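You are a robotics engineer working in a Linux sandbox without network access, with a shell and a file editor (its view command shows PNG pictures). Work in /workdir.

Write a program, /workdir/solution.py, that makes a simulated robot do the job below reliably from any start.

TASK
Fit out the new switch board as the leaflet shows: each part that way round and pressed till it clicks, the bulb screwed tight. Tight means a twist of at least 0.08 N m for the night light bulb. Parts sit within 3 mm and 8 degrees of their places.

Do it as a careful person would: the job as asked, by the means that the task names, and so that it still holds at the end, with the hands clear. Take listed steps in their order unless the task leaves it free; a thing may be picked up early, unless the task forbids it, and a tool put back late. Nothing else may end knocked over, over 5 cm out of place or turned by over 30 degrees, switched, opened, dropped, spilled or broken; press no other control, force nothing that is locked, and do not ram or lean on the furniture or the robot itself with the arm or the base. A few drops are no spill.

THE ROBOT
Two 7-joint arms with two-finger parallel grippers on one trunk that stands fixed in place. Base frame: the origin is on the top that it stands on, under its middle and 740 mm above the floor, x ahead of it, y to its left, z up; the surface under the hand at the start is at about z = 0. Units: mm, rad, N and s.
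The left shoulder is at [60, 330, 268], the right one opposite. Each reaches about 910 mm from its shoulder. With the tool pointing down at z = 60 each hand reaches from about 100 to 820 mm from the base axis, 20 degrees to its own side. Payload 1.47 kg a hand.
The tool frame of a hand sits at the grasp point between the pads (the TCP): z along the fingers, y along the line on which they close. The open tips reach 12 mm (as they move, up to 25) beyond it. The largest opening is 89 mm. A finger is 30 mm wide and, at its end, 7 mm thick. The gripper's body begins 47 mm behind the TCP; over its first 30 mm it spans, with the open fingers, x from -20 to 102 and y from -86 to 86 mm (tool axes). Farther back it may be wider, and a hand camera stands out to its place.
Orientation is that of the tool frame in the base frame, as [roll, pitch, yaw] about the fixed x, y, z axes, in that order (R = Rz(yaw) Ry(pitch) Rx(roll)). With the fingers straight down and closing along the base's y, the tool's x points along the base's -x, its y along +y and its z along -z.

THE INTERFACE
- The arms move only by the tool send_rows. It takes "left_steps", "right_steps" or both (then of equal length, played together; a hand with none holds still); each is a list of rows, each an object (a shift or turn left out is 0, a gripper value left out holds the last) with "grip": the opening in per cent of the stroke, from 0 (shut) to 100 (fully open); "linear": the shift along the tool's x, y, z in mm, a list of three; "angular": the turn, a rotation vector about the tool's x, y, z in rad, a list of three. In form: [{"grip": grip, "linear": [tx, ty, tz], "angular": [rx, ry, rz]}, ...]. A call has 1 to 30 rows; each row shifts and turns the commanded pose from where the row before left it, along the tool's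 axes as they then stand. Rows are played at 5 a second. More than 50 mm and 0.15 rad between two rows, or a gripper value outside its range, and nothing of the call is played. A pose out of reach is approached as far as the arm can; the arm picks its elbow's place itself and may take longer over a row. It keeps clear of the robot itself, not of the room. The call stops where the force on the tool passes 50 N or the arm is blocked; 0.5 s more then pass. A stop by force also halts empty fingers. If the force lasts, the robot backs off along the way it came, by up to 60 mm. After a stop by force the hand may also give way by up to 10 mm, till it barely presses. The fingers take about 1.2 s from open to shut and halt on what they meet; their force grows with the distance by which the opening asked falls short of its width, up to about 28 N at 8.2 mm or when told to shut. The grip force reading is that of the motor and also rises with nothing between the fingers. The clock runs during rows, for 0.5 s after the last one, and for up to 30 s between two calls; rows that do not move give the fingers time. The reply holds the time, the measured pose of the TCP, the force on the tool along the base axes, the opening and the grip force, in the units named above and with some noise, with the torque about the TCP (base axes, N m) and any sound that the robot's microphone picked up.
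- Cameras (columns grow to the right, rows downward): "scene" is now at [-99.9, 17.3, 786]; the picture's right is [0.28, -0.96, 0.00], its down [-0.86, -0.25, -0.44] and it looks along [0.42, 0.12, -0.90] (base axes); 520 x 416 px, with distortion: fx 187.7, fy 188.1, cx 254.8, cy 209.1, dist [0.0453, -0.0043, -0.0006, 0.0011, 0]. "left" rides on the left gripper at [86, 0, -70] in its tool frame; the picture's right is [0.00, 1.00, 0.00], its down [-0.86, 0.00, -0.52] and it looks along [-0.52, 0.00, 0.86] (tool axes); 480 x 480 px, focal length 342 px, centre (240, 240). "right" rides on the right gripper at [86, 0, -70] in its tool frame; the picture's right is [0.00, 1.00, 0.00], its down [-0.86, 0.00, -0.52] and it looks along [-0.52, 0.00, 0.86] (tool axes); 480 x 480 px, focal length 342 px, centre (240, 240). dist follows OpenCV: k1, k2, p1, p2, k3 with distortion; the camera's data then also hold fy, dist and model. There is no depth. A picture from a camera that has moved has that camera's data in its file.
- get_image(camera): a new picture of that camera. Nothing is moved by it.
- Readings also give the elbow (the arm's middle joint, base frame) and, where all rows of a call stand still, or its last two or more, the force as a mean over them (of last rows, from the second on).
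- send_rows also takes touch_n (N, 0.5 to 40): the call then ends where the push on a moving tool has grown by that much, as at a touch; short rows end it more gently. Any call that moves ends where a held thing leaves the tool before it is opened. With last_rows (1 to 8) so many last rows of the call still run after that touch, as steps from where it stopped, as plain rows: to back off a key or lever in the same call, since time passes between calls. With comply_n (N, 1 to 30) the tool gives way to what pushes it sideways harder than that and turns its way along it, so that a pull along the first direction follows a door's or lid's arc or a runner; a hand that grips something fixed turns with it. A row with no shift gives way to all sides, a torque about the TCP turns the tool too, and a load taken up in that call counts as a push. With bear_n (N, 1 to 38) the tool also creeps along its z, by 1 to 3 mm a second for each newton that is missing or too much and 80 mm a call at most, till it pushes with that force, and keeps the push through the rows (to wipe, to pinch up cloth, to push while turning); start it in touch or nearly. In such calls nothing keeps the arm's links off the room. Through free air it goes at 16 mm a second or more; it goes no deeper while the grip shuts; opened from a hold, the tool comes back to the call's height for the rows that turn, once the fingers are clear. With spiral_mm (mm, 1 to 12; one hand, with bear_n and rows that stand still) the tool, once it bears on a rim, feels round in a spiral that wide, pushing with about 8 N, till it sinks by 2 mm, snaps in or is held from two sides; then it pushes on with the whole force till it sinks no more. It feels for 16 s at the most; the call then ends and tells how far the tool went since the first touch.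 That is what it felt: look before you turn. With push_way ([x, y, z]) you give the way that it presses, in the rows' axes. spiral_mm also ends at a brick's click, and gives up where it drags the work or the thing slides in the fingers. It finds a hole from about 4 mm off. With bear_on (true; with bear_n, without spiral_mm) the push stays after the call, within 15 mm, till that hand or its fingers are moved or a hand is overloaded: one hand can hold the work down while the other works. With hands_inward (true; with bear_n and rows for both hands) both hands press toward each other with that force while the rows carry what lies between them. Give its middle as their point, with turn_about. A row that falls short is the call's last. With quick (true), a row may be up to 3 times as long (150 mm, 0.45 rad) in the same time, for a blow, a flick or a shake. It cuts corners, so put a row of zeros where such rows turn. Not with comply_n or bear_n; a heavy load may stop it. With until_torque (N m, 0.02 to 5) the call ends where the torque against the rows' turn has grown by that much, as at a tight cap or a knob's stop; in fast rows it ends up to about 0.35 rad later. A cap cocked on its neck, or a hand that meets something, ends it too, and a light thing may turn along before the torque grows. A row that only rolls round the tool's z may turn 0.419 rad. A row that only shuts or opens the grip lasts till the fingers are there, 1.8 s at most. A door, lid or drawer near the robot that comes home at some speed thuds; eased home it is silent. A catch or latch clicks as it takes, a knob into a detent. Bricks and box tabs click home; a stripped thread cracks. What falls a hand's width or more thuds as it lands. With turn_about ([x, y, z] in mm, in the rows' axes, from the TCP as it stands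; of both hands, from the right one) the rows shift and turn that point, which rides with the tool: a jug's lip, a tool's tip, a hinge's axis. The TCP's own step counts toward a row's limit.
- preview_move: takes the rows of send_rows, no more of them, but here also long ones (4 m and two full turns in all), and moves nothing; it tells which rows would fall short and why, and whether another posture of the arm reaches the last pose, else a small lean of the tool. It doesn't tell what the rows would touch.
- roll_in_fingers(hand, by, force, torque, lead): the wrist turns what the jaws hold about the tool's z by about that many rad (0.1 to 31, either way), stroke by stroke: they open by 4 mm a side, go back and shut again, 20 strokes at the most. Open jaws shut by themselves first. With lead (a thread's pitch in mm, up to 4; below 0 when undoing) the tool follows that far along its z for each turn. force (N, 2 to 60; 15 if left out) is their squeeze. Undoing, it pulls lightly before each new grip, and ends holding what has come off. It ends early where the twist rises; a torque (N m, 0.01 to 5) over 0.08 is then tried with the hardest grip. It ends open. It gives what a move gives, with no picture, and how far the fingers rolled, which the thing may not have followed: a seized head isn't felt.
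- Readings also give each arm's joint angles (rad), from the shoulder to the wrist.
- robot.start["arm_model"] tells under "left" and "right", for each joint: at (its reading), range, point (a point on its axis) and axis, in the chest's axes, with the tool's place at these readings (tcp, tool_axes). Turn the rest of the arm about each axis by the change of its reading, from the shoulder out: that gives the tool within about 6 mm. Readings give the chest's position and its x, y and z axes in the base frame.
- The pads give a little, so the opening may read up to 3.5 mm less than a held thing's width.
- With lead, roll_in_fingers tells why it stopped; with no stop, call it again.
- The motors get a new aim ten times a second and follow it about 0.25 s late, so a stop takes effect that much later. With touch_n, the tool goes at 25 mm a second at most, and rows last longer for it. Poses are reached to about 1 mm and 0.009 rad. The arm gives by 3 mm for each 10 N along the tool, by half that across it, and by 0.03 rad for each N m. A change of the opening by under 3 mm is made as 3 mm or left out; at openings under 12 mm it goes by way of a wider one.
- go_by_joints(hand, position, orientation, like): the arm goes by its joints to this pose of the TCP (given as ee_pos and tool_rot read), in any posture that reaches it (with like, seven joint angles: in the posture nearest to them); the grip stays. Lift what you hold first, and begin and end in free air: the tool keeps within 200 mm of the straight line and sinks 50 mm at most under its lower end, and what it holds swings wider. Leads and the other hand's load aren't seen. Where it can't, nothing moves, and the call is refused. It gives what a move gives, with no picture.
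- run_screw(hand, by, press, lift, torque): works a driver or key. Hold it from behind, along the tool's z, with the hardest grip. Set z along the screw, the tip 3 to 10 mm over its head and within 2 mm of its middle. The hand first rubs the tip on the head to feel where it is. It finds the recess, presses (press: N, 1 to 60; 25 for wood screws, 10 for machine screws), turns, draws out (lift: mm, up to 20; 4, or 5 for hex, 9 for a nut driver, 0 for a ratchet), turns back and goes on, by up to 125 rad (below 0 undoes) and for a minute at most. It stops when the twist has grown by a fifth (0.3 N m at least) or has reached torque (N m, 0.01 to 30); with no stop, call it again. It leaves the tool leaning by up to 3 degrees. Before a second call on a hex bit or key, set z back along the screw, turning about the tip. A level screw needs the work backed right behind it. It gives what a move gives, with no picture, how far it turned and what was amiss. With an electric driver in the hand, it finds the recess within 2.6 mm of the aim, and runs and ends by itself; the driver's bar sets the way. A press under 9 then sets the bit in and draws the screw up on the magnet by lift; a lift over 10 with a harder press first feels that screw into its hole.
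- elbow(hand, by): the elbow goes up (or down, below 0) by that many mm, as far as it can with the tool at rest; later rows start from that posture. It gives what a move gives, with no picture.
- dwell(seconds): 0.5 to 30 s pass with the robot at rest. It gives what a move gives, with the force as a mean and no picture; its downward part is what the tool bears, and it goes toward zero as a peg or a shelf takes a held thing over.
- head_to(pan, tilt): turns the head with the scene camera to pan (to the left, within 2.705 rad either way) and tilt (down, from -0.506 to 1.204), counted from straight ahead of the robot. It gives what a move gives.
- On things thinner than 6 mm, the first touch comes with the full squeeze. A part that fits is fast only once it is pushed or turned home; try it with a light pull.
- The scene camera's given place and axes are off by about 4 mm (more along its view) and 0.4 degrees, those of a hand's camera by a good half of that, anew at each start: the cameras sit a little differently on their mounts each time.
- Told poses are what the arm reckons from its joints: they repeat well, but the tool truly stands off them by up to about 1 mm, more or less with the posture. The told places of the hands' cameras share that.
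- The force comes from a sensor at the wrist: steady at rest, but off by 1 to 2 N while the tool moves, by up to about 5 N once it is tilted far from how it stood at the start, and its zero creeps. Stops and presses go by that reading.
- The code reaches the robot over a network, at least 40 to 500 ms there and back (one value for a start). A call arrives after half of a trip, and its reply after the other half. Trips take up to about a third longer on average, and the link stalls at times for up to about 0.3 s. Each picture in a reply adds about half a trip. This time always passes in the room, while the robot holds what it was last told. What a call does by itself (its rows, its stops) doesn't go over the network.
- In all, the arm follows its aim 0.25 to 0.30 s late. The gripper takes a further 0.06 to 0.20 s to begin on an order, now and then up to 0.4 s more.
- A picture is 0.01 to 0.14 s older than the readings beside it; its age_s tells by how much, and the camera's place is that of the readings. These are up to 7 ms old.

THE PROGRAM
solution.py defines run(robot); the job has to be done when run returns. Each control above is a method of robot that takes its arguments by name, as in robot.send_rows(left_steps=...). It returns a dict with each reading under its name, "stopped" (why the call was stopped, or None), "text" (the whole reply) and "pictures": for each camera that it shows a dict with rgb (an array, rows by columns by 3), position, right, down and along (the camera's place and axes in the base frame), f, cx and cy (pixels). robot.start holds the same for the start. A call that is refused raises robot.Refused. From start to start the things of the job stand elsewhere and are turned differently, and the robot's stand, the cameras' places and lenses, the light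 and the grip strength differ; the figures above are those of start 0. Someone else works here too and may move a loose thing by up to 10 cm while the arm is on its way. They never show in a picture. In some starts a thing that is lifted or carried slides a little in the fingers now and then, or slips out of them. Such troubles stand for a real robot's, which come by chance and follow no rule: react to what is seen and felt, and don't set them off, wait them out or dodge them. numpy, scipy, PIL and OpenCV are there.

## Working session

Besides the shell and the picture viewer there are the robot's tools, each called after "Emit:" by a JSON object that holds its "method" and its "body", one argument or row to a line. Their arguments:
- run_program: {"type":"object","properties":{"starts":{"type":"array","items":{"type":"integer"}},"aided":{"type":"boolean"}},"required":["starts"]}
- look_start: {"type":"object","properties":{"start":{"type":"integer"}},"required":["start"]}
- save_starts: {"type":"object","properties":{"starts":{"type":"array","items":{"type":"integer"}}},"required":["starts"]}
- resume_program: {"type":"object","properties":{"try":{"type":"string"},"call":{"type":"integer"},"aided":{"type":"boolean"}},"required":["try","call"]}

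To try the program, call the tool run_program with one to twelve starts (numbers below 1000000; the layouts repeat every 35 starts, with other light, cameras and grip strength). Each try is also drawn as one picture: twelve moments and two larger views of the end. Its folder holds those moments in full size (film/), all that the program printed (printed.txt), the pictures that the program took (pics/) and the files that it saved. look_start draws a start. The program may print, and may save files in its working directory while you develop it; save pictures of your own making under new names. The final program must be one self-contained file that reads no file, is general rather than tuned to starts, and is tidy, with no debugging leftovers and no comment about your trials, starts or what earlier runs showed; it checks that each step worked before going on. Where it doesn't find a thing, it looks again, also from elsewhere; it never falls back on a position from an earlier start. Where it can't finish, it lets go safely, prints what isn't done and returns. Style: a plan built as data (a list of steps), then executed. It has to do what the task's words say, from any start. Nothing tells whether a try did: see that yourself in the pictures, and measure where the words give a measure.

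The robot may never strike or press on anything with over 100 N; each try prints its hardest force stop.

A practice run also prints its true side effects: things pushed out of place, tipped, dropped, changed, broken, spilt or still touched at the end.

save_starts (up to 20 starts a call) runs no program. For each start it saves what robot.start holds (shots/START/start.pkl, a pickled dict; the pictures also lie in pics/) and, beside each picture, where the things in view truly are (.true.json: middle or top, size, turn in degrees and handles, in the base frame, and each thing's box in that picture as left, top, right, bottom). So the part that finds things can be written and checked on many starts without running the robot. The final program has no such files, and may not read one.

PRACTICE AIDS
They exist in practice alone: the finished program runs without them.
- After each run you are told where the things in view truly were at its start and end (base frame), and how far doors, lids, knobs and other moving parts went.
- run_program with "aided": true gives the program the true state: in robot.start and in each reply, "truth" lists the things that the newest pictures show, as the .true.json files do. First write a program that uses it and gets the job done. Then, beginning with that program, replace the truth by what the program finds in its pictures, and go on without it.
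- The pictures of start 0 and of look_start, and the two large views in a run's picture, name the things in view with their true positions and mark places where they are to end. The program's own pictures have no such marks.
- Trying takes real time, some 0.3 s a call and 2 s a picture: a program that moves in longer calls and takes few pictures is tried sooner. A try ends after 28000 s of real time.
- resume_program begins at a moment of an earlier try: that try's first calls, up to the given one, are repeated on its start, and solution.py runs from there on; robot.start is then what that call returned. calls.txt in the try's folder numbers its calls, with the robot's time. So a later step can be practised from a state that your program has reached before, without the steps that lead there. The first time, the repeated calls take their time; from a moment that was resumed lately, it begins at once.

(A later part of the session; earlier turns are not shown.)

View /workdir/v/a.png

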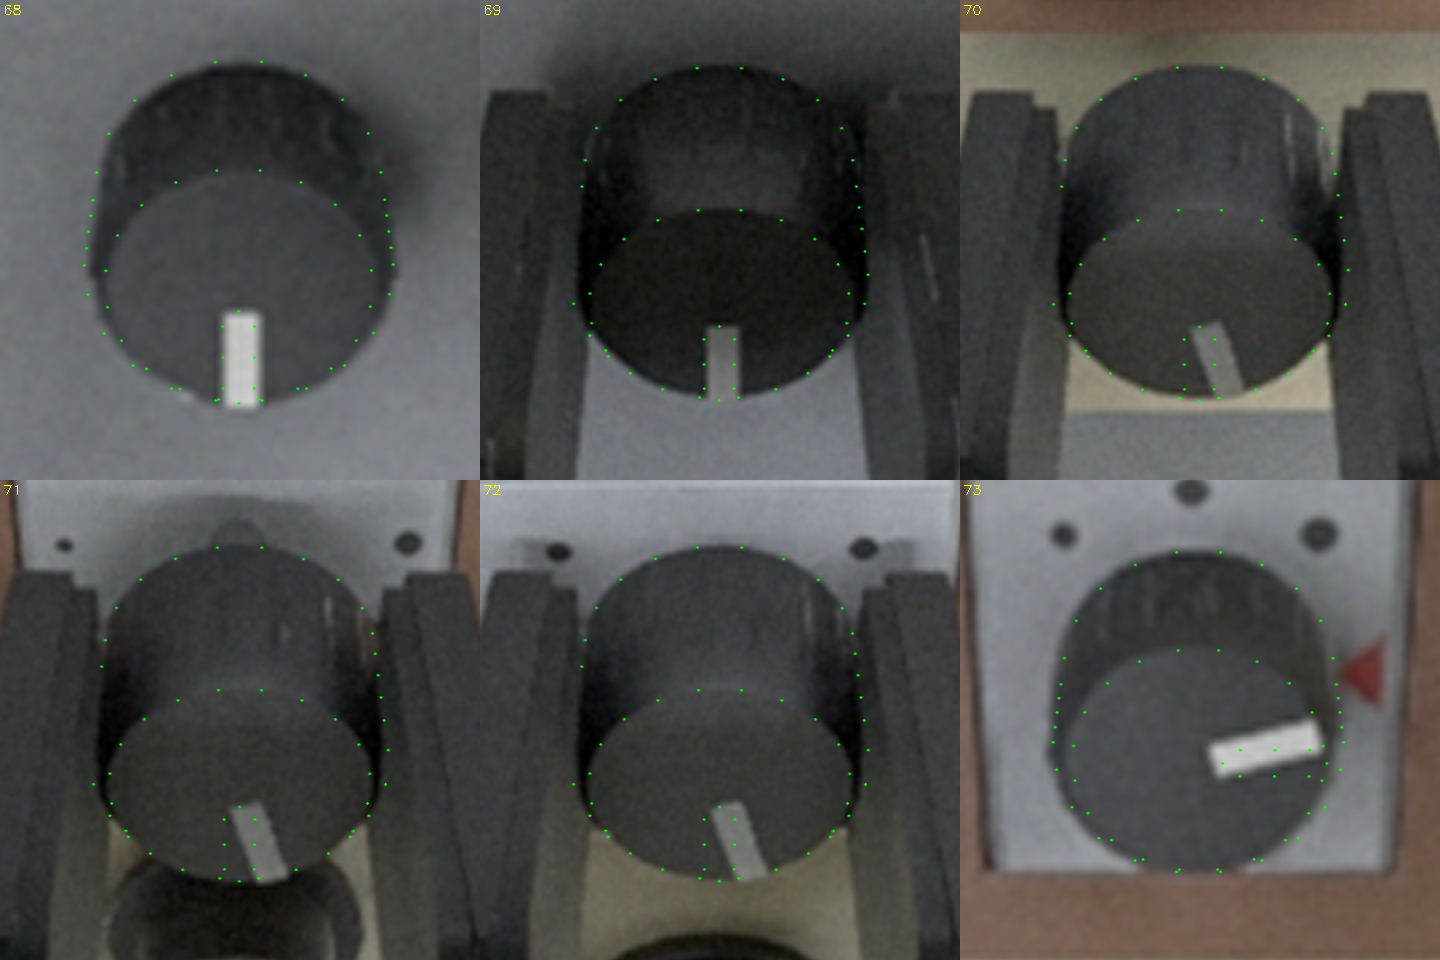

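```bash
cd /workdir; cat src/g_grips.py
```

```text
# ---------------------------------------------------------------------------- grips

STEEPEST_LEAN = math.radians(66)
HOVER = 62.0                    # how high the hand stops over its aim
SHOVE = 50.0                    # how far a part is pushed out of a tight place
EASY = 15.0                     # a move that costs more is made only for want of a better one
PLAYS = (7.0, 4.0, 2.2)         # how far each open finger may stand off a part


@dataclass
class Grips:
    """The ways to grip a kind of part: the tool's poses in the part's frame."""
    poses: np.ndarray
    widths: np.ndarray
    costs: np.ndarray


def grips_on(kind, body):
    """The grips on one place of a part: the tool's pose, the width between the pads, and the cost."""
    width, length, low, high = body
    size = np.array([width, length, high - low])
    ways = [(heading(bearing), Z) for bearing in np.radians(np.arange(0, 360, 30 if kind.is_round else 90))]
    if kind is not FUSE and body is kind.body:
        ways += [(Z, X), (-Z, X)]
    for across, up in ways:
        beside, centre = np.cross(up, across), Z * (low + high) / 2
        span, breadth, height = abs(np.array([across, beside, up])) @ size
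        if kind.is_round:
            span, breadth, height = width, 6.0, 6.0 if across[2] else height
        if across[2]:
            span, centre = 2 * kind.shape.half[2], kind.shape.middle
        if span > STROKE - 10:
            continue
        face = centre + along(-beside * breadth / 2, beside * breadth / 2, 2)[0][:, None]
        face = (face + along(-up * height / 2, up * height / 2, 1.5)[0]).reshape(-1, 3)
        wider = kind.shape.edge[abs((kind.shape.edge - centre) @ across) > span / 2 + 1]
        for tips in tip_poses(axes(across, -up, centre), breadth, 15 if kind.is_round or across[2] else 7.5):
            covered = between_pads(tips, face, -1)
            share = covered.mean() * max(1, breadth * height / 700)
            if share > (0.55 + 0.4 * abs(across[2]) if kind.is_round else 0.14) and not between_pads(tips, wider, 2).any():
                off_centre = abs((face[covered].mean(0) - centre) @ beside)
                cost = 3 * (1 - min(share, 0.8)) + 0.05 * off_centre + 0.02 * abs((tips[:3, 3] - centre) @ tips[:3, 0])
                yield tips @ shift(z=-tip_reach(span)), span, cost + 3 * abs(across[2]) + 4 * (body is kind.stub)


def tip_poses(square, breadth, step):
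    """Poses of the finger tips near the one that comes squarely to the middle of a face of this breadth."""
    if breadth > STROKE:
        return [square @ shift(aside, 0, 4 - abs(lean) * PAD_WIDTH / 2) @ turn(Y * lean)
                for lean in np.radians((-15, -7.5, 0, 7.5, 15)) for aside in (0, -20, 20, -45, 45, -75, 75)]
    return [square @ turn(Y * lean) @ shift(aside, 0, depth) for lean in np.radians(np.arange(-180, 180, step))
            for aside in (0, -4, 4, -8, 8) for depth in (-9, -7, -5, -2, 1, 4, 8)]


def between_pads(tips, points, grow):
    """Which points lie between the pads, grown by so much, if the finger tips are at this pose."""
    local = carry(inverse(tips), points)
    return (abs(local[:, 0]) < PAD_WIDTH / 2 + grow) & (local[:, 2] < grow)


@functools.lru_cache(None)
def grips_of(kind):
    found = [grip for body in (kind.body, kind.stub) if body for grip in grips_on(kind, body)]
    poses, widths, costs = map(np.array, zip(*found))
    return Grips(poses, widths.round(), costs - costs.min())


def tightness(room, tools, balls, thing):
    """For each pose of the tool, the cost of how near its balls come to anything but this thing."""
    doubt = 1.2 + 0.035 * np.minimum(np.linalg.norm(balls[:, [0, 2]] - (0, 20), axis=1), 150)
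    return crowding((room.gaps(carry_balls(tools, balls), [thing]) / doubt).min(1) - 1, 2.5)


def grip_costs(room, thing, pose, among=True):
    """For each grip of a thing at a pose: what it costs for want of room, and how far the fingers may open."""
    grips = grips_of(thing.kind)
    tools = pose @ grips.poses
    lean = np.arccos(np.clip(-tools[:, 2, 2], -1, 1))
    costs, openings = np.full(len(tools), math.inf), grips.widths.copy()
    for width, play in itertools.product(np.unique(grips.widths), PLAYS):
        which = np.flatnonzero(among & (lean < STEEPEST_LEAN) & (grips.widths == width) & (costs > 3 / play))
        shut = hand_balls(width)
        balls = np.vstack([hand_balls(width + 2 * play), shut[shut[:, 3] == PAD_THICKNESS / 2]])
        cost = tightness(room, tools[which], balls, thing) + 3 / play
        better = cost < costs[which]
        costs[which[better]], openings[which[better]] = cost[better], width + 2 * play
    return costs + lean + 0.5 * lean ** 2, openings


@dataclass
class End:
    """One end of a move: the thing's pose, the fingers' opening, and the posture that hovers over it."""
    pose: np.ndarray
    opening: float
    hover: np.ndarray


@dataclass
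class Move:
    cost: float
    hand: Hand
    grip: np.ndarray
    width: float
    source: End
    target: End


def plan_move(room, hands, thing, source, goals):
    """The best way, if any, to carry a thing from a pose to one of the goals in one grip; the first hand is preferred."""
    grips, options, best = grips_of(thing.kind), [], None
    at_source, openings = grip_costs(room, thing, source)
    at_source += grips.costs
    among = at_source < min(np.sort(at_source)[min(4000 // len(goals), len(at_source) - 1)], 100)
    for goal in goals:
        at_goal, goal_openings = grip_costs(room, thing, goal, among)
        costs = at_source + at_goal
        while np.isfinite(costs.min()):
            k = costs.argmin()
            options.append((costs[k], k, goal, goal_openings[k]))
            costs[np.sum(grips.poses[:, :3, :3] * grips.poses[k, :3, :3], (1, 2)) > 2.94] = math.inf
    for cost, k, goal, goal_opening in sorted(options, key=lambda option: option[0])[:40]:
        here, there = source @ grips.poses[k], goal @ grips.poses[k]
        for hand, reluctance in zip(hands, (0.0, 1.5)):
            if best and cost + reluctance + 1.0 > best.cost:
                continue
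            first_cost, first = hand.reach([shift(z=HOVER) @ here, here])
            if np.isfinite(first_cost):
                second_cost, second = hand.reach([shift(z=HOVER) @ there, there], goal_opening, first)
                total = cost + reluctance + first_cost + second_cost
                if total < (best.cost if best else math.inf):
                    best = Move(total, hand, grips.poses[k], grips.widths[k],
                                End(source, openings[k], first), End(goal, goal_opening, second))
    return best


def ways_aside(room, hands, thing):
    """Moves that lay a thing on a free spot, the right way up if it will stand so; the handiest come first."""
    kind, spots = thing.kind, room.spots()
    space = np.minimum(room.space(spots), room.inset(spots) - 30) - kind.shape.radius
    above = np.column_stack([spots + 200 * Z, np.zeros(len(spots))])
    columns = np.vstack([hand.arm.link_balls[hand.arm.link == 0] for hand in hands])
    headroom = np.minimum(room.space(above[:, :3]), ball_gaps(above, columns))
    cost = crowding(space - 15, 80) + 2 * crowding(headroom, 220) + np.linalg.norm(spots - thing.middle, axis=1) / 900
    cost += np.min([hand.awkwardness(spots) + hand.awkwardness(room.board.middle) for hand in hands], 0)
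    for _ in range(4):
        spot = spots[cost.argmin()]
        cost[np.linalg.norm(spots - spot, axis=1) < 150] = math.inf
        for rest in ([] if kind in (FUSE, BULB) else [UPRIGHT]) + [kind.rests[0], ON_SIDE, ON_END]:
            goals = [lying(kind, rest, spot, yaw) for yaw in np.radians(np.arange(0, 360, 60))]
            for _ in range(4):
                move = plan_move(room, hands, thing, thing.pose, goals)
                if move is None:
                    break
                yield move
                goals = [goal for goal in goals if goal is not move.target.pose]


def shoves(room, thing, way):
    """The ways to push a thing along a direction with the shut fingers: the cost and the tool's first pose."""
    balls, side, back = hand_balls(0), np.cross(Z, way), inverse(thing.pose)
    leans = [0 * Z] + [slope * toward for slope in (0.4, 0.9) for toward in (way, -way, side, -side)]
    for closing, lean, aside in itertools.product((way, -way, side, -side), leans, (0, -9, 9, -18, 18)):
        tool = axes(closing, lean - Z, thing.middle + aside * side) @ shift(z=-tip_reach(0))
        tool[2, 3] += thing.bottom + 5 - (carry(tool, balls[:, :3])[:, 2] - balls[:, 3]).min()
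        while (thing.kind.shape.distance(carry(back @ tool, balls[:, :3])) - balls[:, 3]).min() < 3:
            tool[:3, 3] -= 3 * way
        track = np.array([shift(*way * distance) @ tool for distance in np.linspace(0, SHOVE, 4)])
        yield tightness(room, track, balls, thing).max() + 2 * np.linalg.norm(lean) + 0.1 * abs(aside), tool


def plan_shove(room, hands, thing):
    """The best way to push a thing into the open: the hand, its hovering posture, the tool's first and last pose."""
    def space(*offsets):
        return min(room.space(points + offset, [thing]).min() for offset in offsets)

    points, options = carry(thing.pose, thing.kind.shape.edge[::3]), []
    for way in map(heading, np.radians(np.arange(0, 360, 22.5))):
        end = way * SHOVE
        if space(0.2 * end, 0.5 * end, end) > min(space(0), 3) - 1.5 and room.inset(thing.middle + end) > 40:
            gain = min(space(end, end + 50 * Z, end + 100 * Z), 40) / 8
            options += [(cost - gain, tool, shift(*end) @ tool) for cost, tool in shoves(room, thing, way)]
    best = (math.inf,)
    for cost, first, last in sorted(options, key=lambda option: option[0])[:40]:
        for hand in hands:
            if cost + 2 < best[0]:
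                effort, hover = hand.reach([shift(z=HOVER) @ first, first, last], 0)
                best = cheapest([best, (cost + effort, hand, hover, first, last)])
    if len(best) == 1:
        raise Trouble(f"there is no room to get at the {thing.kind.name}")
    return best[1:]
```

```bash
cd /workdir; cat src/c_vision.py; for d in runs/01[6789]*; do awk '/^=====/{p=($0~"knob")} p' $d/log.txt | grep -o "w 2[45]\.[0-9]" | uniq | tr '\n' ' '; echo -n "| "; done
```

```text
# ---------------------------------------------------------------------------- pictures

def told_camera(picture):
    return axes(np.array(picture["down"]), picture["along"], picture["position"])


def blur(image, sigma):
    return cv2.GaussianBlur(image, (0, 0), sigma)


def grown(mask, margin):
    """The mask with so many pixels added all round, or taken away if the number is negative."""
    kernel = cv2.getStructuringElement(cv2.MORPH_ELLIPSE, (2 * abs(margin) + 1,) * 2)
    return (cv2.dilate if margin > 0 else cv2.erode)(mask.astype(np.uint8), kernel) > 0


def ramp(value, no, yes):
    """-1 where the value says no, 1 where it says yes."""
    return np.clip(2 * (value - no) / (yes - no) - 1, -1, 1)


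class View:
    """A picture with its camera, worked up into maps of edges and colours."""

    def __init__(self, picture, pose):
        self.rgb = np.ascontiguousarray(picture["rgb"], np.uint8)
        self.pose = pose
        self.focal = np.array([picture["f"], picture.get("fy", picture["f"])])
        self.centre = np.array([picture["cx"], picture["cy"]]) - 0.5
        self.bulge = picture["dist"][:2] if picture.get("dist") is not None else None
        self.size = np.array(self.rgb.shape[1::-1])
        self.free = np.zeros(self.rgb.shape[:2], bool)      # where the robot is not in the way
        self.free[3:-9, 3:-3] = True
        self.screens = []                                   # things close to the lens
        self.light = blur((self.rgb.astype(np.float32) / 255) ** 2.2, 0.6)
        self.log = np.log(blur(self.rgb.astype(np.float32), 0.8) + 14)
        dx, dy = (cv2.Sobel(self.log, cv2.CV_32F, *order, scale=1 / 8) for order in ((1, 0), (0, 1)))
        xx, yy, xy = ((a * b) @ np.full(3, 1 / 3, np.float32) for a, b in ((dx, dx), (dy, dy), (dx, dy)))
        self.contrast = np.sqrt(xx + yy)
        self.faint = max(0.022, 3 * float(np.median(self.contrast[::3, ::3])))
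        self._grain = {0: np.dstack([xx - yy, 2 * xy]) / (xx + yy + self.faint ** 2)[..., None]}
        self.colours = None

    @property
    def eye(self):
        return self.pose[:3, 3]

    def zoom(self, point):
        return self.focal[0] / max(np.linalg.norm(point - self.eye), 1.0)

    def project(self, local):
        """Pixels of points given in the camera's frame."""
        flat = local[..., :2] / np.maximum(local[..., 2:], 1.0)
        if self.bulge is not None:
            r2 = np.minimum(np.sum(flat ** 2, -1, keepdims=True), 4.0)
            flat = flat * (1 + self.bulge[0] * r2 + self.bulge[1] * r2 ** 2)
        return flat * self.focal + self.centre

    def pixels(self, points):
        return self.project((points - self.eye) @ self.pose[:3, :3])

    def index(self, pixels):
        """Flat indices of pixels; those outside the picture fall on its rim, which is never free."""
        u = np.clip(pixels[..., 0] + 0.5, 0, self.size[0] - 1).astype(np.intp)
        v = np.clip(pixels[..., 1] + 0.5, 0, self.size[1] - 1).astype(np.intp)
        return v * self.size[0] + u

    def rays(self, pixels):
        flat = bent = (pixels - self.centre) / self.focal
        for _ in range(0 if self.bulge is None else 4):
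            r2 = np.sum(flat ** 2, -1, keepdims=True)
            flat = bent / (1 + self.bulge[0] * r2 + self.bulge[1] * r2 ** 2)
        return flat @ self.pose[:3, :2].T + self.pose[:3, 2]

    def ground(self, pixels, z):
        """The points at height z that these pixels show."""
        rays = self.rays(pixels)
        return self.eye + rays * (z - self.eye[2]) / np.minimum(rays[..., 2:], -1e-3)

    def ground_map(self, z):
        return self.ground(np.dstack(np.meshgrid(*map(np.arange, self.size))), z)

    def unhidden(self, points, others=()):
        clear = np.ones(len(points), bool)
        for thing in (*self.screens, *others):
            sight, offset = unit(points - self.eye), thing.middle - self.eye
            near = offset @ offset - (sight @ offset) ** 2 < (thing.kind.shape.radius + 3) ** 2
            if near.any():
                clear[near] &= ~thing.hides(points[near], self.eye, 0.0 if thing in self.screens else 1.0)
        return clear

    def shows(self, points, others=()):
        return self.free.ravel()[self.index(self.pixels(points))] & self.unhidden(points, others)

    def cover(self, things, margin=0, colours=COLOURS):
        """The pixels that these things, or their patches of these colours, take up."""
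        mask = np.zeros(self.free.shape, np.uint8)
        for thing in things:
            for colour, patch in thing.kind.shape.patches:
                local = carry(inverse(self.pose) @ thing.pose, patch)
                ahead = local[:, 2] > 10
                if colour in colours and ahead.any():
                    a, b = local[ahead, None], local[None, ~ahead]
                    cuts = a + (b - a) * (a[..., 2:] - 10) / (a[..., 2:] - b[..., 2:])
                    pixels = self.project(np.vstack([local[ahead], cuts.reshape(-1, 3)]))
                    cv2.fillConvexPoly(mask, cv2.convexHull(pixels.round().astype(np.int32)), 1)
        return grown(mask, margin)

    def block_out(self, balls):
        """Mark the pixels that these balls take up as not free."""
        grid = np.dstack(np.meshgrid(*(np.arange(1.5, n, 4) for n in self.size)))
        rays = unit(self.rays(grid)).astype(np.float32)
        offsets = balls[:, :3] - self.eye
        limit = np.sqrt(np.maximum(np.sum(offsets ** 2, 1) - (balls[:, 3] + 10) ** 2, 1))
        hit = (rays @ offsets.T.astype(np.float32) > limit).any(-1).astype(np.uint8)
        self.free &= cv2.resize(hit, tuple(map(int, self.size))) == 0

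    def grain(self, sigma):
        """The edges as vectors at twice their angle, smeared over so many pixels."""
        level = round(2 * math.log2(max(sigma, 0.7) / 0.7))
        if level not in self._grain:
            sigma = 0.7 * 2 ** (level / 2)
            self._grain[level] = blur(self._grain[0], sigma) * math.hypot(1, sigma / 2.2)
        return self._grain[level].reshape(-1, 2)

    def sort_colours(self, bench, bench_colour):
        """Rate every pixel for each colour, as against the bare bench nearby."""
        red, green, blue = cv2.split(self.log - bench_colour.astype(np.float32))
        self.redness, self.yellowness = a, b = red - green, green - blue
        shade = (red + green + blue) / 3
        bare = (bench & (abs(shade) < 0.3) & (abs(a) < 0.05) & (abs(b) < 0.06))[::8, ::8].astype(np.float32)
        nearby = blur(shade[::8, ::8] * bare, 5) / (blur(bare, 5) + 0.02)
        self.shade = shade = shade - cv2.resize(nearby, tuple(map(int, self.size)))
        plain = np.minimum(ramp(abs(a), 0.16, 0.08), ramp(abs(b - 0.04), 0.24, 0.14))
        every = np.minimum.reduce
        maps = {
            "any": np.zeros_like(shade),
            "white": every([plain, ramp(shade, 0.1, 0.35)]),
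            "white side": every([plain, ramp(shade, -0.8, -0.4),
                                 0.6 * np.maximum(ramp(b, 0, 0.07), ramp(shade, 0, 0.3))]),
            "grey": every([plain, ramp(shade, 0.0, 0.18), ramp(b, 0.1, 0.03)]),
            "grey side": every([plain, ramp(shade, -1.0, -0.6), 0.3 * ramp(abs(shade), 0, 0.15)]),
            "black": every([plain, ramp(shade, 0.25, -0.4)]),
            "black side": every([plain, ramp(shade, -0.15, -0.55)]),
            "red": every([ramp(a, 0.05, 0.3), ramp(a - 2 * b, -0.15, 0.15)]),
            "brown": every([ramp(a, 0.1, 0.25), ramp(b, 0.03, 0.14), ramp(a, 0.9, 0.6)]),
            "brass": ramp(b, 0.05, 0.25),
            "blue": ramp(a + b, 0.0, -0.3),
            "beige": every([ramp(b, 0.07, 0.15), ramp(a - b, 0.05, -0.05), ramp(shade, -0.7, -0.3)]),
            "spot": ramp(shade - cv2.dilate(shade, np.ones((15, 15), np.uint8)), 0.0, -0.3),
        }
        maps["spot"] = np.maximum(maps["spot"], ramp(shade, 0.2, -0.3))
        self.colours = (np.array([maps[name] for name in COLOURS]) * self.free).reshape(len(COLOURS), -1)

    def colour(self, name):
        return self.colours[COLOURS.index(name)].reshape(self.free.shape)

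    def find_edges(self, pixels, across, reach):
        """Offset and contrast of the likeliest edge on a short line through each pixel."""
        offsets = np.arange(-reach - 1, reach + 1.01, 0.5)
        line = (pixels[:, None] + across[:, None] * offsets[:, None]).astype(np.float32)
        aside = (across[:, None, ::-1] * [1.2, -1.2]).astype(np.float32)
        light = sum(cv2.remap(self.light, line + k * aside, None, cv2.INTER_CUBIC,
                              borderMode=cv2.BORDER_REPLICATE) for k in (-1, 0, 1)) / 3
        slope = np.linalg.norm(light[:, 2:] - light[:, :-2], axis=-1)
        contrast = slope / (2.2 * np.linalg.norm(light[:, 1:-1], axis=-1) + 0.04)
        peak = (slope[:, 1:-1] >= slope[:, 2:]) & (slope[:, 1:-1] >= slope[:, :-2])
        merit = peak * np.sqrt(contrast[:, 1:-1]) * np.exp(-(offsets[2:-2] / reach) ** 2)
        row, k = np.arange(len(pixels)), merit.argmax(1) + 1
        before, at, after = slope[row, k - 1], slope[row, k], slope[row, k + 1]
        fine = np.clip(0.25 * (before - after) / (before - 2 * at + after - 1e-9), -0.5, 0.5)
        return offsets[k + 1] + fine, contrast[row, k] * peak[row, k - 1]


# ---------------------------------------------------------------------------- fitting shapes

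TELLING = np.array([3.0 if name in ("red", "blue", "brass") else 1.0 for name in COLOURS])
SIDE_OF = np.array([COLOURS.index(name + " side") if name + " side" in COLOURS else k
                    for k, name in enumerate(COLOURS)])


def edge_samples(view, shape, pose, others):
    """Points of the shape's edges that show, their normals in the picture, and their weights."""
    seen, weight = shape.edges_seen(carry(inverse(pose), view.eye))
    points = carry(pose, shape.edge[seen])
    step = view.pixels(points + shape.way[seen] @ pose[:3, :3].T) - view.pixels(points)
    weight = weight * np.minimum(np.linalg.norm(step, axis=1) / view.zoom(carry(pose, shape.middle)), 1)
    keep = view.unhidden(points, others)
    return points[keep], unit(step[keep, ::-1] * [1, -1]), weight[keep]


def face_samples(view, shape, pose, others):
    """Points of the shape's faces that show, their colours, and their weights."""
    seen, area = shape.faces_seen(carry(inverse(pose), view.eye))
    points, colour = carry(pose, shape.face[seen]), shape.colour[seen]
    weight = area / 8 * np.where(colour == shape.colour[0], 1, TELLING[colour]) * (colour > 0)
    colour = np.where(shape.normal[seen] @ pose[2, :3] < 0.6, SIDE_OF[colour], colour)
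    keep = view.unhidden(points, others)
    return points[keep], colour[keep], weight[keep]


def scan(views, shape, poses, shifts, step, others=()):
    """Try every pose at every shift; gives (score, pose) for the best shift of each, best first."""
    found = []
    shifts = shifts[:, None].astype(np.float32)
    for pose in poses:
        score = np.zeros(len(shifts))
        for view in views:
            points, across, weight = (a[::2] for a in edge_samples(view, shape, pose, others))
            index = view.index(view.pixels(points + shifts))
            wanted = np.column_stack([across[:, 0] ** 2 - across[:, 1] ** 2, 2 * across[:, 0] * across[:, 1]])
            grain = view.grain(0.6 * step * view.zoom(carry(pose, shape.middle)))[index]
            agree = grain[..., 0] * wanted[:, 0] + grain[..., 1] * wanted[:, 1]
            score += ((agree - 0.3) * view.free.ravel()[index]) @ weight * 2
            if isinstance(shape, Shape):
                points, colour, weight = face_samples(view, shape, pose, others)
                score += view.colours[colour, view.index(view.pixels(points + shifts))] @ weight
        best = score.argmax()
        found.append((score[best], shift(*shifts[best, 0]) @ pose))
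    return sorted(found, key=lambda entry: -entry[0])


def disc(radius, step, a=X, b=Y):
    """Shifts on a grid within a circle in the plane of a and b."""
    ticks = np.arange(-int(radius / step), int(radius / step) + 1) * step
    return np.array([u * a + v * b for u in ticks for v in ticks if math.hypot(u, v) <= radius + step / 2])


def adjust(views, shape, place, spread, reaches, others=()):
    """Fit unknowns, zero at first and about as large as spread, to the edges in the views.

    place(x, view) gives the poses of the shape and of the camera for the unknowns x.
    """
    spread = np.asarray(spread, float)
    x = np.zeros(len(spread))
    for reach in reaches:
        normal, right = np.eye(len(x)), -x
        for view in views:
            pose, view.pose = place(x * spread, view)
            points, across, weight = edge_samples(view, shape, pose, others)
            if len(points) < 4:
                continue
            pixels, own = view.pixels(points), carry(inverse(pose), points)
            offset, contrast = view.find_edges(pixels, across, reach)
            weight = weight / weight.max() * view.free.ravel()[view.index(pixels)]
            weight *= contrast ** 2 / (contrast ** 2 + (2 * view.faint) ** 2)
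            weight *= 1 / (1 + (offset / (0.3 * reach)) ** 2) / (0.4 * reach) ** 2
            slopes = np.zeros((len(points), len(x)))
            for k in np.flatnonzero(spread):
                moved, camera = place((x + 0.01 * np.eye(len(x))[k]) * spread, view)
                slopes[:, k] = np.sum((view.project(carry(inverse(camera) @ moved, own)) - pixels) * across, 1) / 0.01
            normal += slopes.T @ (slopes * weight[:, None])
            right = right + slopes.T @ (offset * weight)
        x = x + np.linalg.solve(normal, right)
    for view in views:
        view.pose = place(x * spread, view)[1]
    return x * spread


FLAT = (5, 5, 0, 0, 0, 0.2)                 # a thing that lies on a known surface
TUMBLED = (5, 5, 5, 0.2, 0.2, 0.2)
COARSE_TO_FINE = (5, 5, 3.5, 3.5, 2.5, 2, 1.5, 1.5)


def refine(views, shape, pose, spread, others=(), reaches=COARSE_TO_FINE, frame=UPRIGHT):
    """The pose that fits the edges, moved about the shape's middle along the axes of frame."""
    pivot = frame.copy()
    pivot[:3, 3] = carry(pose, shape.middle)
    rest = inverse(pivot) @ pose
    x = adjust(views, shape, lambda x, view: (pivot @ nudge(x) @ rest, view.pose), spread, reaches, others)
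    return pivot @ nudge(x) @ rest


@dataclass
class Rating:
    score: float        # the weight of evidence
    edges: float        # the share of the edges that are there
    colours: float      # how well the colours agree, -1 to 1
    shown: float        # the share of the shape that is in sight

    @property
    def match(self):
        return 0.65 * self.edges + 0.35 * self.colours


def edges_found(view, shape, pose, others=()):
    """How much of the shape's edges the picture has in the right places, and how much of them is in sight."""
    points, across, length = edge_samples(view, shape, pose, others)
    if len(points) < 4:
        return 0.0, 1.0
    pixels = view.pixels(points)
    length = length * view.free.ravel()[view.index(pixels)]
    offset, contrast = view.find_edges(pixels, across, 2.0)
    return (contrast ** 2 / (contrast ** 2 + view.faint ** 2) * np.exp(-(offset / 1.5) ** 2)) @ length, length.sum() + 1


def rate(view, shape, pose, others=()):
    """How well the picture bears out that the shape is at this pose."""
    whole = shape.faces_seen(carry(inverse(pose), view.eye))[0]
    points, colour, area = face_samples(view, shape, pose, others)
    index = view.index(view.pixels(points))
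    free = view.free.ravel()[index]
    colours = view.colours[colour, index] @ area
    edges, length = edges_found(view, shape, pose, others)
    return Rating(1.5 * (edges - 0.4 * length) + colours, edges / length, colours / (area @ free + 1),
                  free.sum() / max(len(whole), 1))


def markings(view, thing, others):
    """The points on a thing's faces at which the picture has an edge, and the edges' normals in the picture.

    Faces that are seen at a grazing angle mirror the room and are left out.
    """
    shape, back = thing.kind.shape, inverse(thing.pose)
    pixels = np.argwhere(view.cover([thing], 2) & view.free & (view.contrast > view.faint))[:, ::-1]
    pixels = np.vstack([pixels, view.pixels(thing.middle).round()])
    grain = view.grain(0)[view.index(pixels)]
    angle = np.arctan2(grain[:, 1], grain[:, 0]) / 2
    across = np.column_stack([np.cos(angle), np.sin(angle)])
    offset, contrast = view.find_edges(pixels, across, 1.5)
    eye, far = carry(back, view.eye), carry(back, view.eye + 500 * view.rays(pixels + across * offset[:, None]))
    share = np.minimum(shape.meets(far, eye, 0.6), 1)
    points = eye + (far - eye) * share[:, None]
    keep = (abs(offset) <= 0.5) & (contrast > 1.5 * view.faint) & (share < 1) & (shape.facing(points, eye, 0.6) > 0.35)
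    points = carry(thing.pose, points)
    keep = np.flatnonzero(keep & view.unhidden(points, others))[::3]
    return points[keep], across[keep]


def imprint(view, thing, others):
    """An outline, in a thing's frame, of its edges just as the picture shows them, and of its markings."""
    back, plane = inverse(thing.pose), view.pose[:3, :2].T
    points, across, _ = edge_samples(view, thing.kind.shape, thing.pose, ())
    offset, contrast = view.find_edges(view.pixels(points), across, 2.0)
    points += across @ plane * (offset * (contrast > 1.5 * view.faint) / view.zoom(thing.middle))[:, None]
    if thing.kind is not BULB:
        points, across = map(np.vstack, zip((points, across), markings(view, thing, others)))
    return Outline(carry(back, points), (across[:, ::-1] * (1, -1)) @ plane @ back[:3, :3].T)


| | | | w 25.9 | w 25.2 | | w 25.3 | w 25.2 | w 25.9 | | w 25.2 | w 25.2 | w 25.2 | | w 25.2 | w 25.2 | w 25.2 | w 25.2 | | | w 25.2 | | | w 25.2 | w 25.2 | w 25.8 | w 25.2 | w 25.2 | | w 25.2 | w 25.9 w 25.2 | w 25.2 | | w 25.1 | w 25.2 | 
```

```bash
cd /workdir; cat src/h_seeing.py src/i_scout.py
```

```text
# ---------------------------------------------------------------------------- recognising things

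@dataclass
class Guess:
    score: float
    thing: Thing


def weigh(views, kind, pose, others):
    """The guess that a thing of this kind is at this pose, with the evidence of the views."""
    thing = Thing(kind, pose)
    ratings = [rate(view, kind.shape, pose, others) for view in views]
    zooms = np.array([view.zoom(thing.middle) * rating.shown for view, rating in zip(views, ratings)])
    thing.zoom, thing.match = zooms.max(), zooms @ [rating.match for rating in ratings] / (zooms.sum() + 1e-6)
    return Guess(sum(rating.score for rating in ratings), thing)


def home_in(views, shape, pose, step, others=()):
    """From the best pose of a scan in steps of so many mm, the pose that fits best."""
    middle = carry(pose, shape.middle)
    near = [about(middle, Z * k * step / shape.radius) @ pose for k in np.linspace(-1.2, 1.2, 7)]
    return refine(views, shape, scan(views, shape, near, disc(1.3 * step, step / 4), step / 4, others)[0][1], FLAT, others)


def best_first(guesses):
    return sorted(guesses, key=lambda guess: -guess.score)


def find_board(views, room):
    """The best guess at the board, which is sought round the largest beige patches."""
    places = []
    for view in views:
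        ground = view.ground_map(BOARD_TOP)
        labels, count = ndimage.label(grown(grown(view.colour("beige") > 0.3, 2), -2) & (room.inset(ground) > 0))
        for label in 1 + np.argsort(-np.bincount(labels.ravel(), minlength=count + 1)[1:])[:3]:
            place = ground[labels == label].mean(0)
            if (labels == label).sum() > 2000 * view.zoom(place) ** 2:
                places += [place] * all(math.dist(place, other) > 50 for other in places)
    poses = [lying(BOARD, UPRIGHT, place, yaw) for place in places for yaw in np.radians(np.arange(0, 360, 10))]
    guesses = []
    for _, pose in scan(views, BOARD.shape, poses, disc(90, 12), 12)[:4]:
        for way_round in (UPRIGHT, turn(Z * np.pi)):
            guesses.append(weigh(views, BOARD, home_in(views, BOARD.shape, pose @ way_round, 12), ()))
    return best_first(guesses)[0].thing if guesses else None


def find_leaflet(views, room):
    """The best guess at the leaflet, which stands behind the board."""
    poses = [room.board.pose @ shift(0, 260) @ turn(Z * yaw) for yaw in np.radians(np.arange(-32, 33, 4))]
    shifts = np.array([room.board.pose[:3, :2] @ (x, y) for x in range(-420, 421, 12) for y in range(-108, 109, 12)])
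    guesses = [weigh(views, LEAFLET, home_in(views, LEAFLET.shape, pose, 12, room.things), room.things)
               for _, pose in scan(views, LEAFLET.shape, poses, shifts, 12, room.things)[:4]]
    return best_first(guesses)[0].thing


def strange_pixels(view, room):
    """The pixels that show something not yet known on the bench, the board or the block."""
    board, blocks = [room.board], room.loose([BLOCK])
    tinted = (abs(view.redness) > 0.13) | (abs(view.yellowness) > 0.16)
    on_bench = tinted | (view.contrast > 1.7 * view.faint) | (view.shade > 0.3) | (view.shade < -0.8)
    on_bench &= (room.inset(view.ground_map(0)) > 0) & ~view.cover(board + blocks, 3)
    beige = (view.yellowness > 0.1) & (view.redness < view.yellowness)
    fittings = view.cover(board, 3, ["white", "black"]) | (view.cover(board, 3, ["spot"]) & (view.shade < 0) & ~tinted)
    on_board = view.cover(board, -1) & ~beige & ~fittings
    on_block = view.cover(blocks, -2) & (view.colour("brown") < -0.5)
    strange = (on_bench | on_board | on_block) & view.free
    known = view.cover(room.others(*board, *blocks) + view.screens, 4) | view.cover(room.loose([LEAFLET]), 9)
    return ndimage.binary_fill_holes(grown(grown(strange & ~known, 2), -2)) & ~known


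def floors_at(view, pixel, room):
    """The heights at which a thing that shows at this pixel may rest."""
    raised = BOARD.floors + BLOCK.floors
    return [0] + [height for height in raised if height in room.floors(view.ground(pixel, height + 15))]


def recognise(views, pixel, room, kinds, rests):
    """Guesses, the best first, at which of the kinds shows at a pixel of the last view, lying as rests(kind) allows."""
    view, others, rough = views[-1], room.things, []
    for kind in kinds:
        shape = kind.shape
        near = view.index(pixel + disc(max(10, shape.radius / 4), 2)[:, :2] * view.zoom(view.ground(pixel, 15)))
        if view.colours[[shape.colour[0], SIDE_OF[shape.colour[0]]]][:, near].max(0).mean() < -0.7:
            continue
        step = max(3.0, shape.radius / 13)
        shifts = np.vstack([disc(0.75 * shape.radius, step) + view.ground(pixel, floor) - view.ground(pixel, 0)
                            for floor in floors_at(view, pixel, room)])
        for rest in rests(kind):
            place = view.ground(pixel, carry(lying(kind, rest, (0, 0), 0), shape.middle)[2])
            repeats = 1 if abs(rest[2, 2]) < 0.99 else kind.repeats or 100
            poses = [lying(kind, rest, place, yaw)
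                     for yaw in np.arange(0, 2 * np.pi / repeats, min(0.21, 2 * step / shape.radius))]
            found = distinct(scan(views, shape, poses, shifts, step, others))
            rough += [(score, kind, pose, step) for score, pose in found[:4]]
    guesses = []
    for _, kind, pose, step in sorted(rough, key=lambda entry: -entry[0])[:12]:
        pose = home_in(views, kind.shape, pose, step, others)
        guesses.append(weigh(views, kind, pose, others))
        if len(views) > 1:
            guesses.append(weigh(views, kind, refine(views, kind.shape, pose, TUMBLED, others), others))
            guesses[-1].score -= 0.12 * abs(guesses[-1].score)
    return best_first(guess for guess in guesses if room.has_room_for(guess.thing))


def distinct(ranked):
    """Those of the ranked (score, pose) that are turned well away from every better one."""
    kept = []
    for score, pose in ranked:
        if all(gap(pose, other)[1] > 0.5 for _, other in kept):
            kept.append((score, pose))
    return kept


def alike(a, b):
    """Whether two things are of a kind and turned much the same way."""
    if a.kind is not b.kind or not a.kind.repeats:
        return a.kind is b.kind and a.pose[:3, 2] @ b.pose[:3, 2] > 0.9
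    return any(gap(a.pose, pose)[1] < 0.4 for pose in twins(b.kind, b.pose))


def twins(kind, pose):
    """The poses at which a thing looks as it does at the given one."""
    count = kind.repeats or 12
    return [pose @ turn(Z * 2 * np.pi * k / count) for k in range(count)]


def refit(view, thing, room, reach, spread=FLAT):
    """The thing as this view shows it, sought within so many mm of where it was."""
    shape, others = thing.kind.shape, room.others(thing)
    step = max(reach / 6, 1.0)
    pose = scan([view], shape, [thing.pose], disc(reach, step), step, others)[0][1]
    pose = refine([view], shape, pose, spread, others)
    return pose, rate(view, shape, pose, others)


def review(view, room, but=()):
    """Check the known things against a view: place them better, or forget those that are gone or were a guess."""
    if not room.seated():
        pose, rating = refit(view, room.board, room, 2, (2, 2, 0, 0, 0, 0.005))
        if rating.shown > 0.3 and rating.edges > 0.6:
            room.set_board(pose)
    for thing in room.loose((*PARTS, BLOCK)):
        if thing not in but and view.shows(carry(thing.pose, thing.kind.shape.corners)).any():
            pose, rating = refit(view, thing, room, 4)
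            zoom = view.zoom(thing.middle) * rating.shown
            if rating.shown > 0.4 and zoom > 0.5 and rating.match < 0.25 or thing.zoom < min(zoom, 0.5):
                room.forget(thing)
            elif zoom > thing.zoom:
                thing.pose, thing.zoom, thing.match = pose, zoom, rating.match
                if not room.credible(thing):
                    room.forget(thing)


def notice(view, room):
    """Seek the missing things among what the view shows and is not yet known."""
    first_survey = room.unknown > 0
    zoom = view.focal[0] / np.linalg.norm(view.ground_map(15) - view.eye, axis=-1)
    untried = zoom > 0.5
    for _ in range(20):
        if not room.missing():
            break
        depth = cv2.distanceTransform(strange_pixels(view, room).astype(np.uint8), cv2.DIST_L2, 3) * untried / zoom
        row, column = np.unravel_index(depth.argmax(), depth.shape)
        if depth[row, column] < 7:
            break
        untried &= np.hypot(*(np.indices(depth.shape).T - (row, column)).T) > 18 * zoom[row, column]
        kinds, rests = ((*PARTS, BLOCK), usual_rests) if first_survey else (room.missing(), all_rests)
        for guess in recognise([view], np.array([column, row]), room, kinds, rests)[:1]:
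            if room.credible(guess.thing) and guess.thing.zoom > 0.25 * view.zoom(guess.thing.middle):
                room.things.append(guess.thing)


def identify(views, thing, room):
    """Guesses, the best first, at what the close views show where a thing seemed to be."""
    pixel, shape = views[-1].pixels(thing.middle), thing.kind.shape
    guesses = [weigh(views, thing.kind, refine(views, shape, thing.pose, FLAT, room.things), room.things)]
    searches = [([thing.kind], all_rests), ([thing.kind] * (len(views) > 1), leaning_rests),
                ([kind for kind in room.missing(room.loose()) if kind not in (thing.kind, BLOCK)], all_rests)]
    for kinds, rests in searches:
        guesses = best_first(guesses + recognise(views, pixel, room, kinds, rests))
        if guesses[0].thing.match > 0.6:
            break
    return guesses


# ---------------------------------------------------------------------------- looking round

CLOSE_LOOK, BOARD_LOOK, WIDE_LOOK = 185.0, 330.0, 440.0     # distances of the camera
SLANTS = {0.43: 0.0, 0.15: 0.5, 0.75: 1.0}                  # angles of the line of sight, and what they cost


def viewpoint(target, distance, azimuth, slant):
    """The pose of the tool from which its camera has the target a little above the picture's middle."""
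    sight = heading(azimuth) * math.sin(slant) - Z * math.cos(slant)
    return axes(heading(azimuth), sight, target - distance * sight) @ turn(-0.11 * X) @ inverse(CAMERA)


class Scout:
    """Moves the cameras about and keeps the picture of the room up to date."""

    def __init__(self, robot):
        self.link, self.room = Link(robot), Room()
        left, right = (Hand(self.link, self.room, side) for side in ("left", "right"))
        left.other, right.other = right, left
        self.hand = left            # the hand at work
        self.close_views = []       # the latest close looks at a part
        self.bad_places = []        # where an attempt has failed

    @property
    def hands(self):
        return self.hand, self.hand.other

    def use(self, hand):
        """Make room for a hand by parking the other."""
        hand.other.travel(hand.other.parking)
        self.hand = hand
        return hand

    def best_viewpoint(self, hand, target, distance, shunned):
        """The cost of a look at the target and the posture for it, away from the shunned places of the eye."""
        options, best = [], (math.inf, None)
        for azimuth, (slant, cost) in itertools.product(np.radians(np.arange(0, 360, 45)), SLANTS.items()):
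            tool = viewpoint(target, distance, azimuth, slant)
            eye = carry(tool, CAMERA[:3, 3])
            sight = np.linspace(target, eye, 12)[2:-2]
            cost += sum(8 * max(1 - math.dist(unit(eye - target), unit(other - target)) / 0.7, 0) for other in shunned)
            cost += 8 * (self.room.space(sight, self.room.loose()).min() < 8)
            options.append((cost, tool, np.column_stack([sight, np.full(len(sight), 25)])))
        for cost, tool, sight in sorted(options, key=lambda option: option[0]):
            if cost + 0.5 < best[0]:
                effort, posture = hand.reach([tool])
                if np.isfinite(effort):
                    arms = np.vstack([hand.arm.balls(posture)[hand.arm.link < 5], hand.other.balls(hand.other.parking)])
                    cost += effort + 8 * (ball_gaps(sight, arms).min() < 0)
                    best = cheapest([best, (cost, posture)])
        return best

    def look_at(self, target, distance, shunned=(), hands=None):
        """Take a picture of a place with the hand that is best suited."""
        best = (math.inf, None, None)
        for farther, hand in itertools.product((1.0, 1.4), hands or self.hands):
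            cost = 5 * (farther - 1) + 3 * (hand is not self.hand) + hand.awkwardness(self.room.board.middle)
            if cost + 0.5 < best[0]:
                effort, posture = self.best_viewpoint(hand, target, distance * farther, shunned)
                best = cheapest([best, (cost + effort, hand, posture)])
        if best[1] is None:
            raise Trouble("no camera can be brought over the place")
        hand = self.use(best[1])
        hand.travel(best[2])
        hand.set_opening(STROKE)
        return hand.look()

    def scene_view(self):
        picture = self.link.picture("scene")
        view = View(picture, told_camera(picture))
        view.block_out(np.vstack([hand.balls() for hand in self.hands]))
        self.room.judge_colours(view)
        return view

    def glimpse_board(self):
        """Find roughly where the board is, turning the head and the hands if need be; gives the hands' views."""
        room = self.room
        views = [self.scene_view()] + [hand.look() for hand in self.hands]
        for hand in self.hands:
            hand.rise(max(room.unknown + 70 - hand.pose[2, 3], 0))
        for swing in (0, 0.7, -1.4, 0.7):
            if swing:
                self.turn_cameras(swing)
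                views = [self.scene_view()]
            views += [hand.look() for hand in self.hands]
            board = find_board(views, room)
            if board and board.match > 0.25:
                room.set_board(board.pose)
                return views[-2:]
        raise Trouble("the board is not in sight")

    def turn_cameras(self, angle):
        for hand in self.hands:
            hand.glide(about(carry(hand.aim, 40 * X), Z * angle) @ hand.aim, touch_n=TOUCH)
        if "head pan, tilt" in self.link.reading:
            pan, tilt = self.link.reading["head pan, tilt"]
            self.link.call("head_to", pan=float(np.clip(pan + angle, -2.7, 2.7)), tilt=tilt)

    def get_bearings(self):
        """Find the board and the leaflet, keeping the hands above anything that may stand on the bench."""
        room = self.room
        views, board = self.glimpse_board(), room.board
        for hand in self.hands:
            hand.choose_parking()
        self.use(min(self.hands, key=lambda hand: hand.awkwardness(board.middle)
                     + math.dist(hand.arm.shoulder, board.middle) / 500))
        view = self.look_at(carry(board.pose, (0, 40, 20)), WIDE_LOOK + 30)
        board = find_board([view], room)
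        if board is None or board.match < 0.5:
            raise Trouble("the board is not where it seemed to be")
        room.set_board(board.pose)
        views = [view, *views, self.scene_view()]
        leaflet = find_leaflet(views, room)
        if leaflet.match < 0.15:
            raise Trouble("the leaflet is not in sight")
        leaflet.pose = refine(views[:-1], LEAFLET.shape, leaflet.pose, FLAT, room.things)
        room.things.append(leaflet)
        room.unknown = 80.0
        notice(view, room)

    def sweep(self, around, enough):
        """Look over the bench, from a place outward, until enough has been found."""
        room = self.room
        spots = room.spots()
        spots = spots[room.space(spots, room.others(*room.loose([LEAFLET]))) > 10]
        wanted = np.exp(-np.sum((spots - around) ** 2, 1) / 380 ** 2)
        nearness = np.exp(-np.sum((spots[:, None] - spots) ** 2, -1) / 130 ** 2)
        eyes = []
        for _ in range(10):
            if enough():
                return
            k = (nearness @ wanted * wanted ** 0.2).argmax()
            wanted *= 1 - 0.8 * nearness[k]
            try:
                view = self.look_at(spots[k], WIDE_LOOK, [eye for eye in eyes if math.dist(eye, spots[k]) < 520])
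            except Trouble:
                continue
            review(view, room)
            notice(view, room)
            eyes.append(view.eye)
            seen = [view.shows(spots + offset, room.loose([LEAFLET])) for offset in (25 * X, -25 * X, 25 * Y, -25 * Y)]
            wanted[np.all(seen, 0) & (np.linalg.norm(spots - view.eye, axis=1) < 620)] *= 0.03

    def survey(self):
        """Find where the parts lie."""
        room = self.room
        self.sweep(room.board.middle, lambda: not room.missing([thing for thing in room.loose() if thing.zoom < 0.4]))
        room.unknown = 0.0

    def inspect(self, thing):
        """Look closely at what seems to be this thing, from more sides while it is in doubt; gives what it is."""
        room, hands = self.room, self.hands
        views = self.close_views = []
        from_behind = [thing.middle + 100 * Z - 30 * thing.pose[:3, 2]] * int(thing.pose[2, 2] < 0.7)
        try:
            while len(views) < 4:
                distance = max(CLOSE_LOOK, 2.3 * thing.kind.shape.radius)
                views.append(self.look_at(thing.middle, distance, [view.eye for view in views] or from_behind, hands))
                hands = [self.hand]
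                review(views[-1], room, [thing])
                room.forget(thing)
                if strange_pixels(views[-1], room)[views[-1].cover([thing])].mean() < 0.1 and thing.zoom > 0.5 \
                        and refit(views[-1], thing, room, 6)[1].match < 0.3:
                    room.lose(thing)
                    notice(views[-1], room)
                    return None
                best, *others = identify(views, thing, room)
                thing = best.thing
                room.things.append(thing)
                rival = next((guess.score for guess in others if not alike(guess.thing, thing)), 0)
                plain = lies_flat(thing) and not self.troubled(thing.middle)
                sure = thing.match > 0.7 - 0.05 * len(views) and best.score > 1.08 * rival
                if sure and (plain or len(views) > 1) or thing.match < 0.2 + 0.07 * len(views):
                    break
        except Trouble:
            if not views:
                thing.match = 0.0
        if thing.match < 0.45:
            room.forget(thing)
            room.mirages.append(thing.middle)
            return None
        notice(views[-1], room)
        return thing

    def troubled(self, place):
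        """How many attempts have failed near a place."""
        return sum(math.dist(place[:2], other[:2]) < 60 for other in self.bad_places)

    def find(self, kind):
        """A loose part of this kind, seen from close by."""
        room = self.room
        for _ in range(6):
            if not room.loose([kind]):
                self.sweep(room.board.middle if room.lost_at is None else room.lost_at, lambda: room.loose([kind]))
            if room.loose([kind]):
                thing = max(room.loose([kind]), key=lambda thing: thing.match - self.troubled(thing.middle))
            else:
                thing = min(room.loose(), key=lambda thing: thing.zoom * thing.match, default=None)
            thing = thing and self.inspect(thing)
            if thing and thing.kind is kind:
                room.lost_at = None
                return thing
        raise Trouble(f"the {kind.name} is nowhere to be seen")
```

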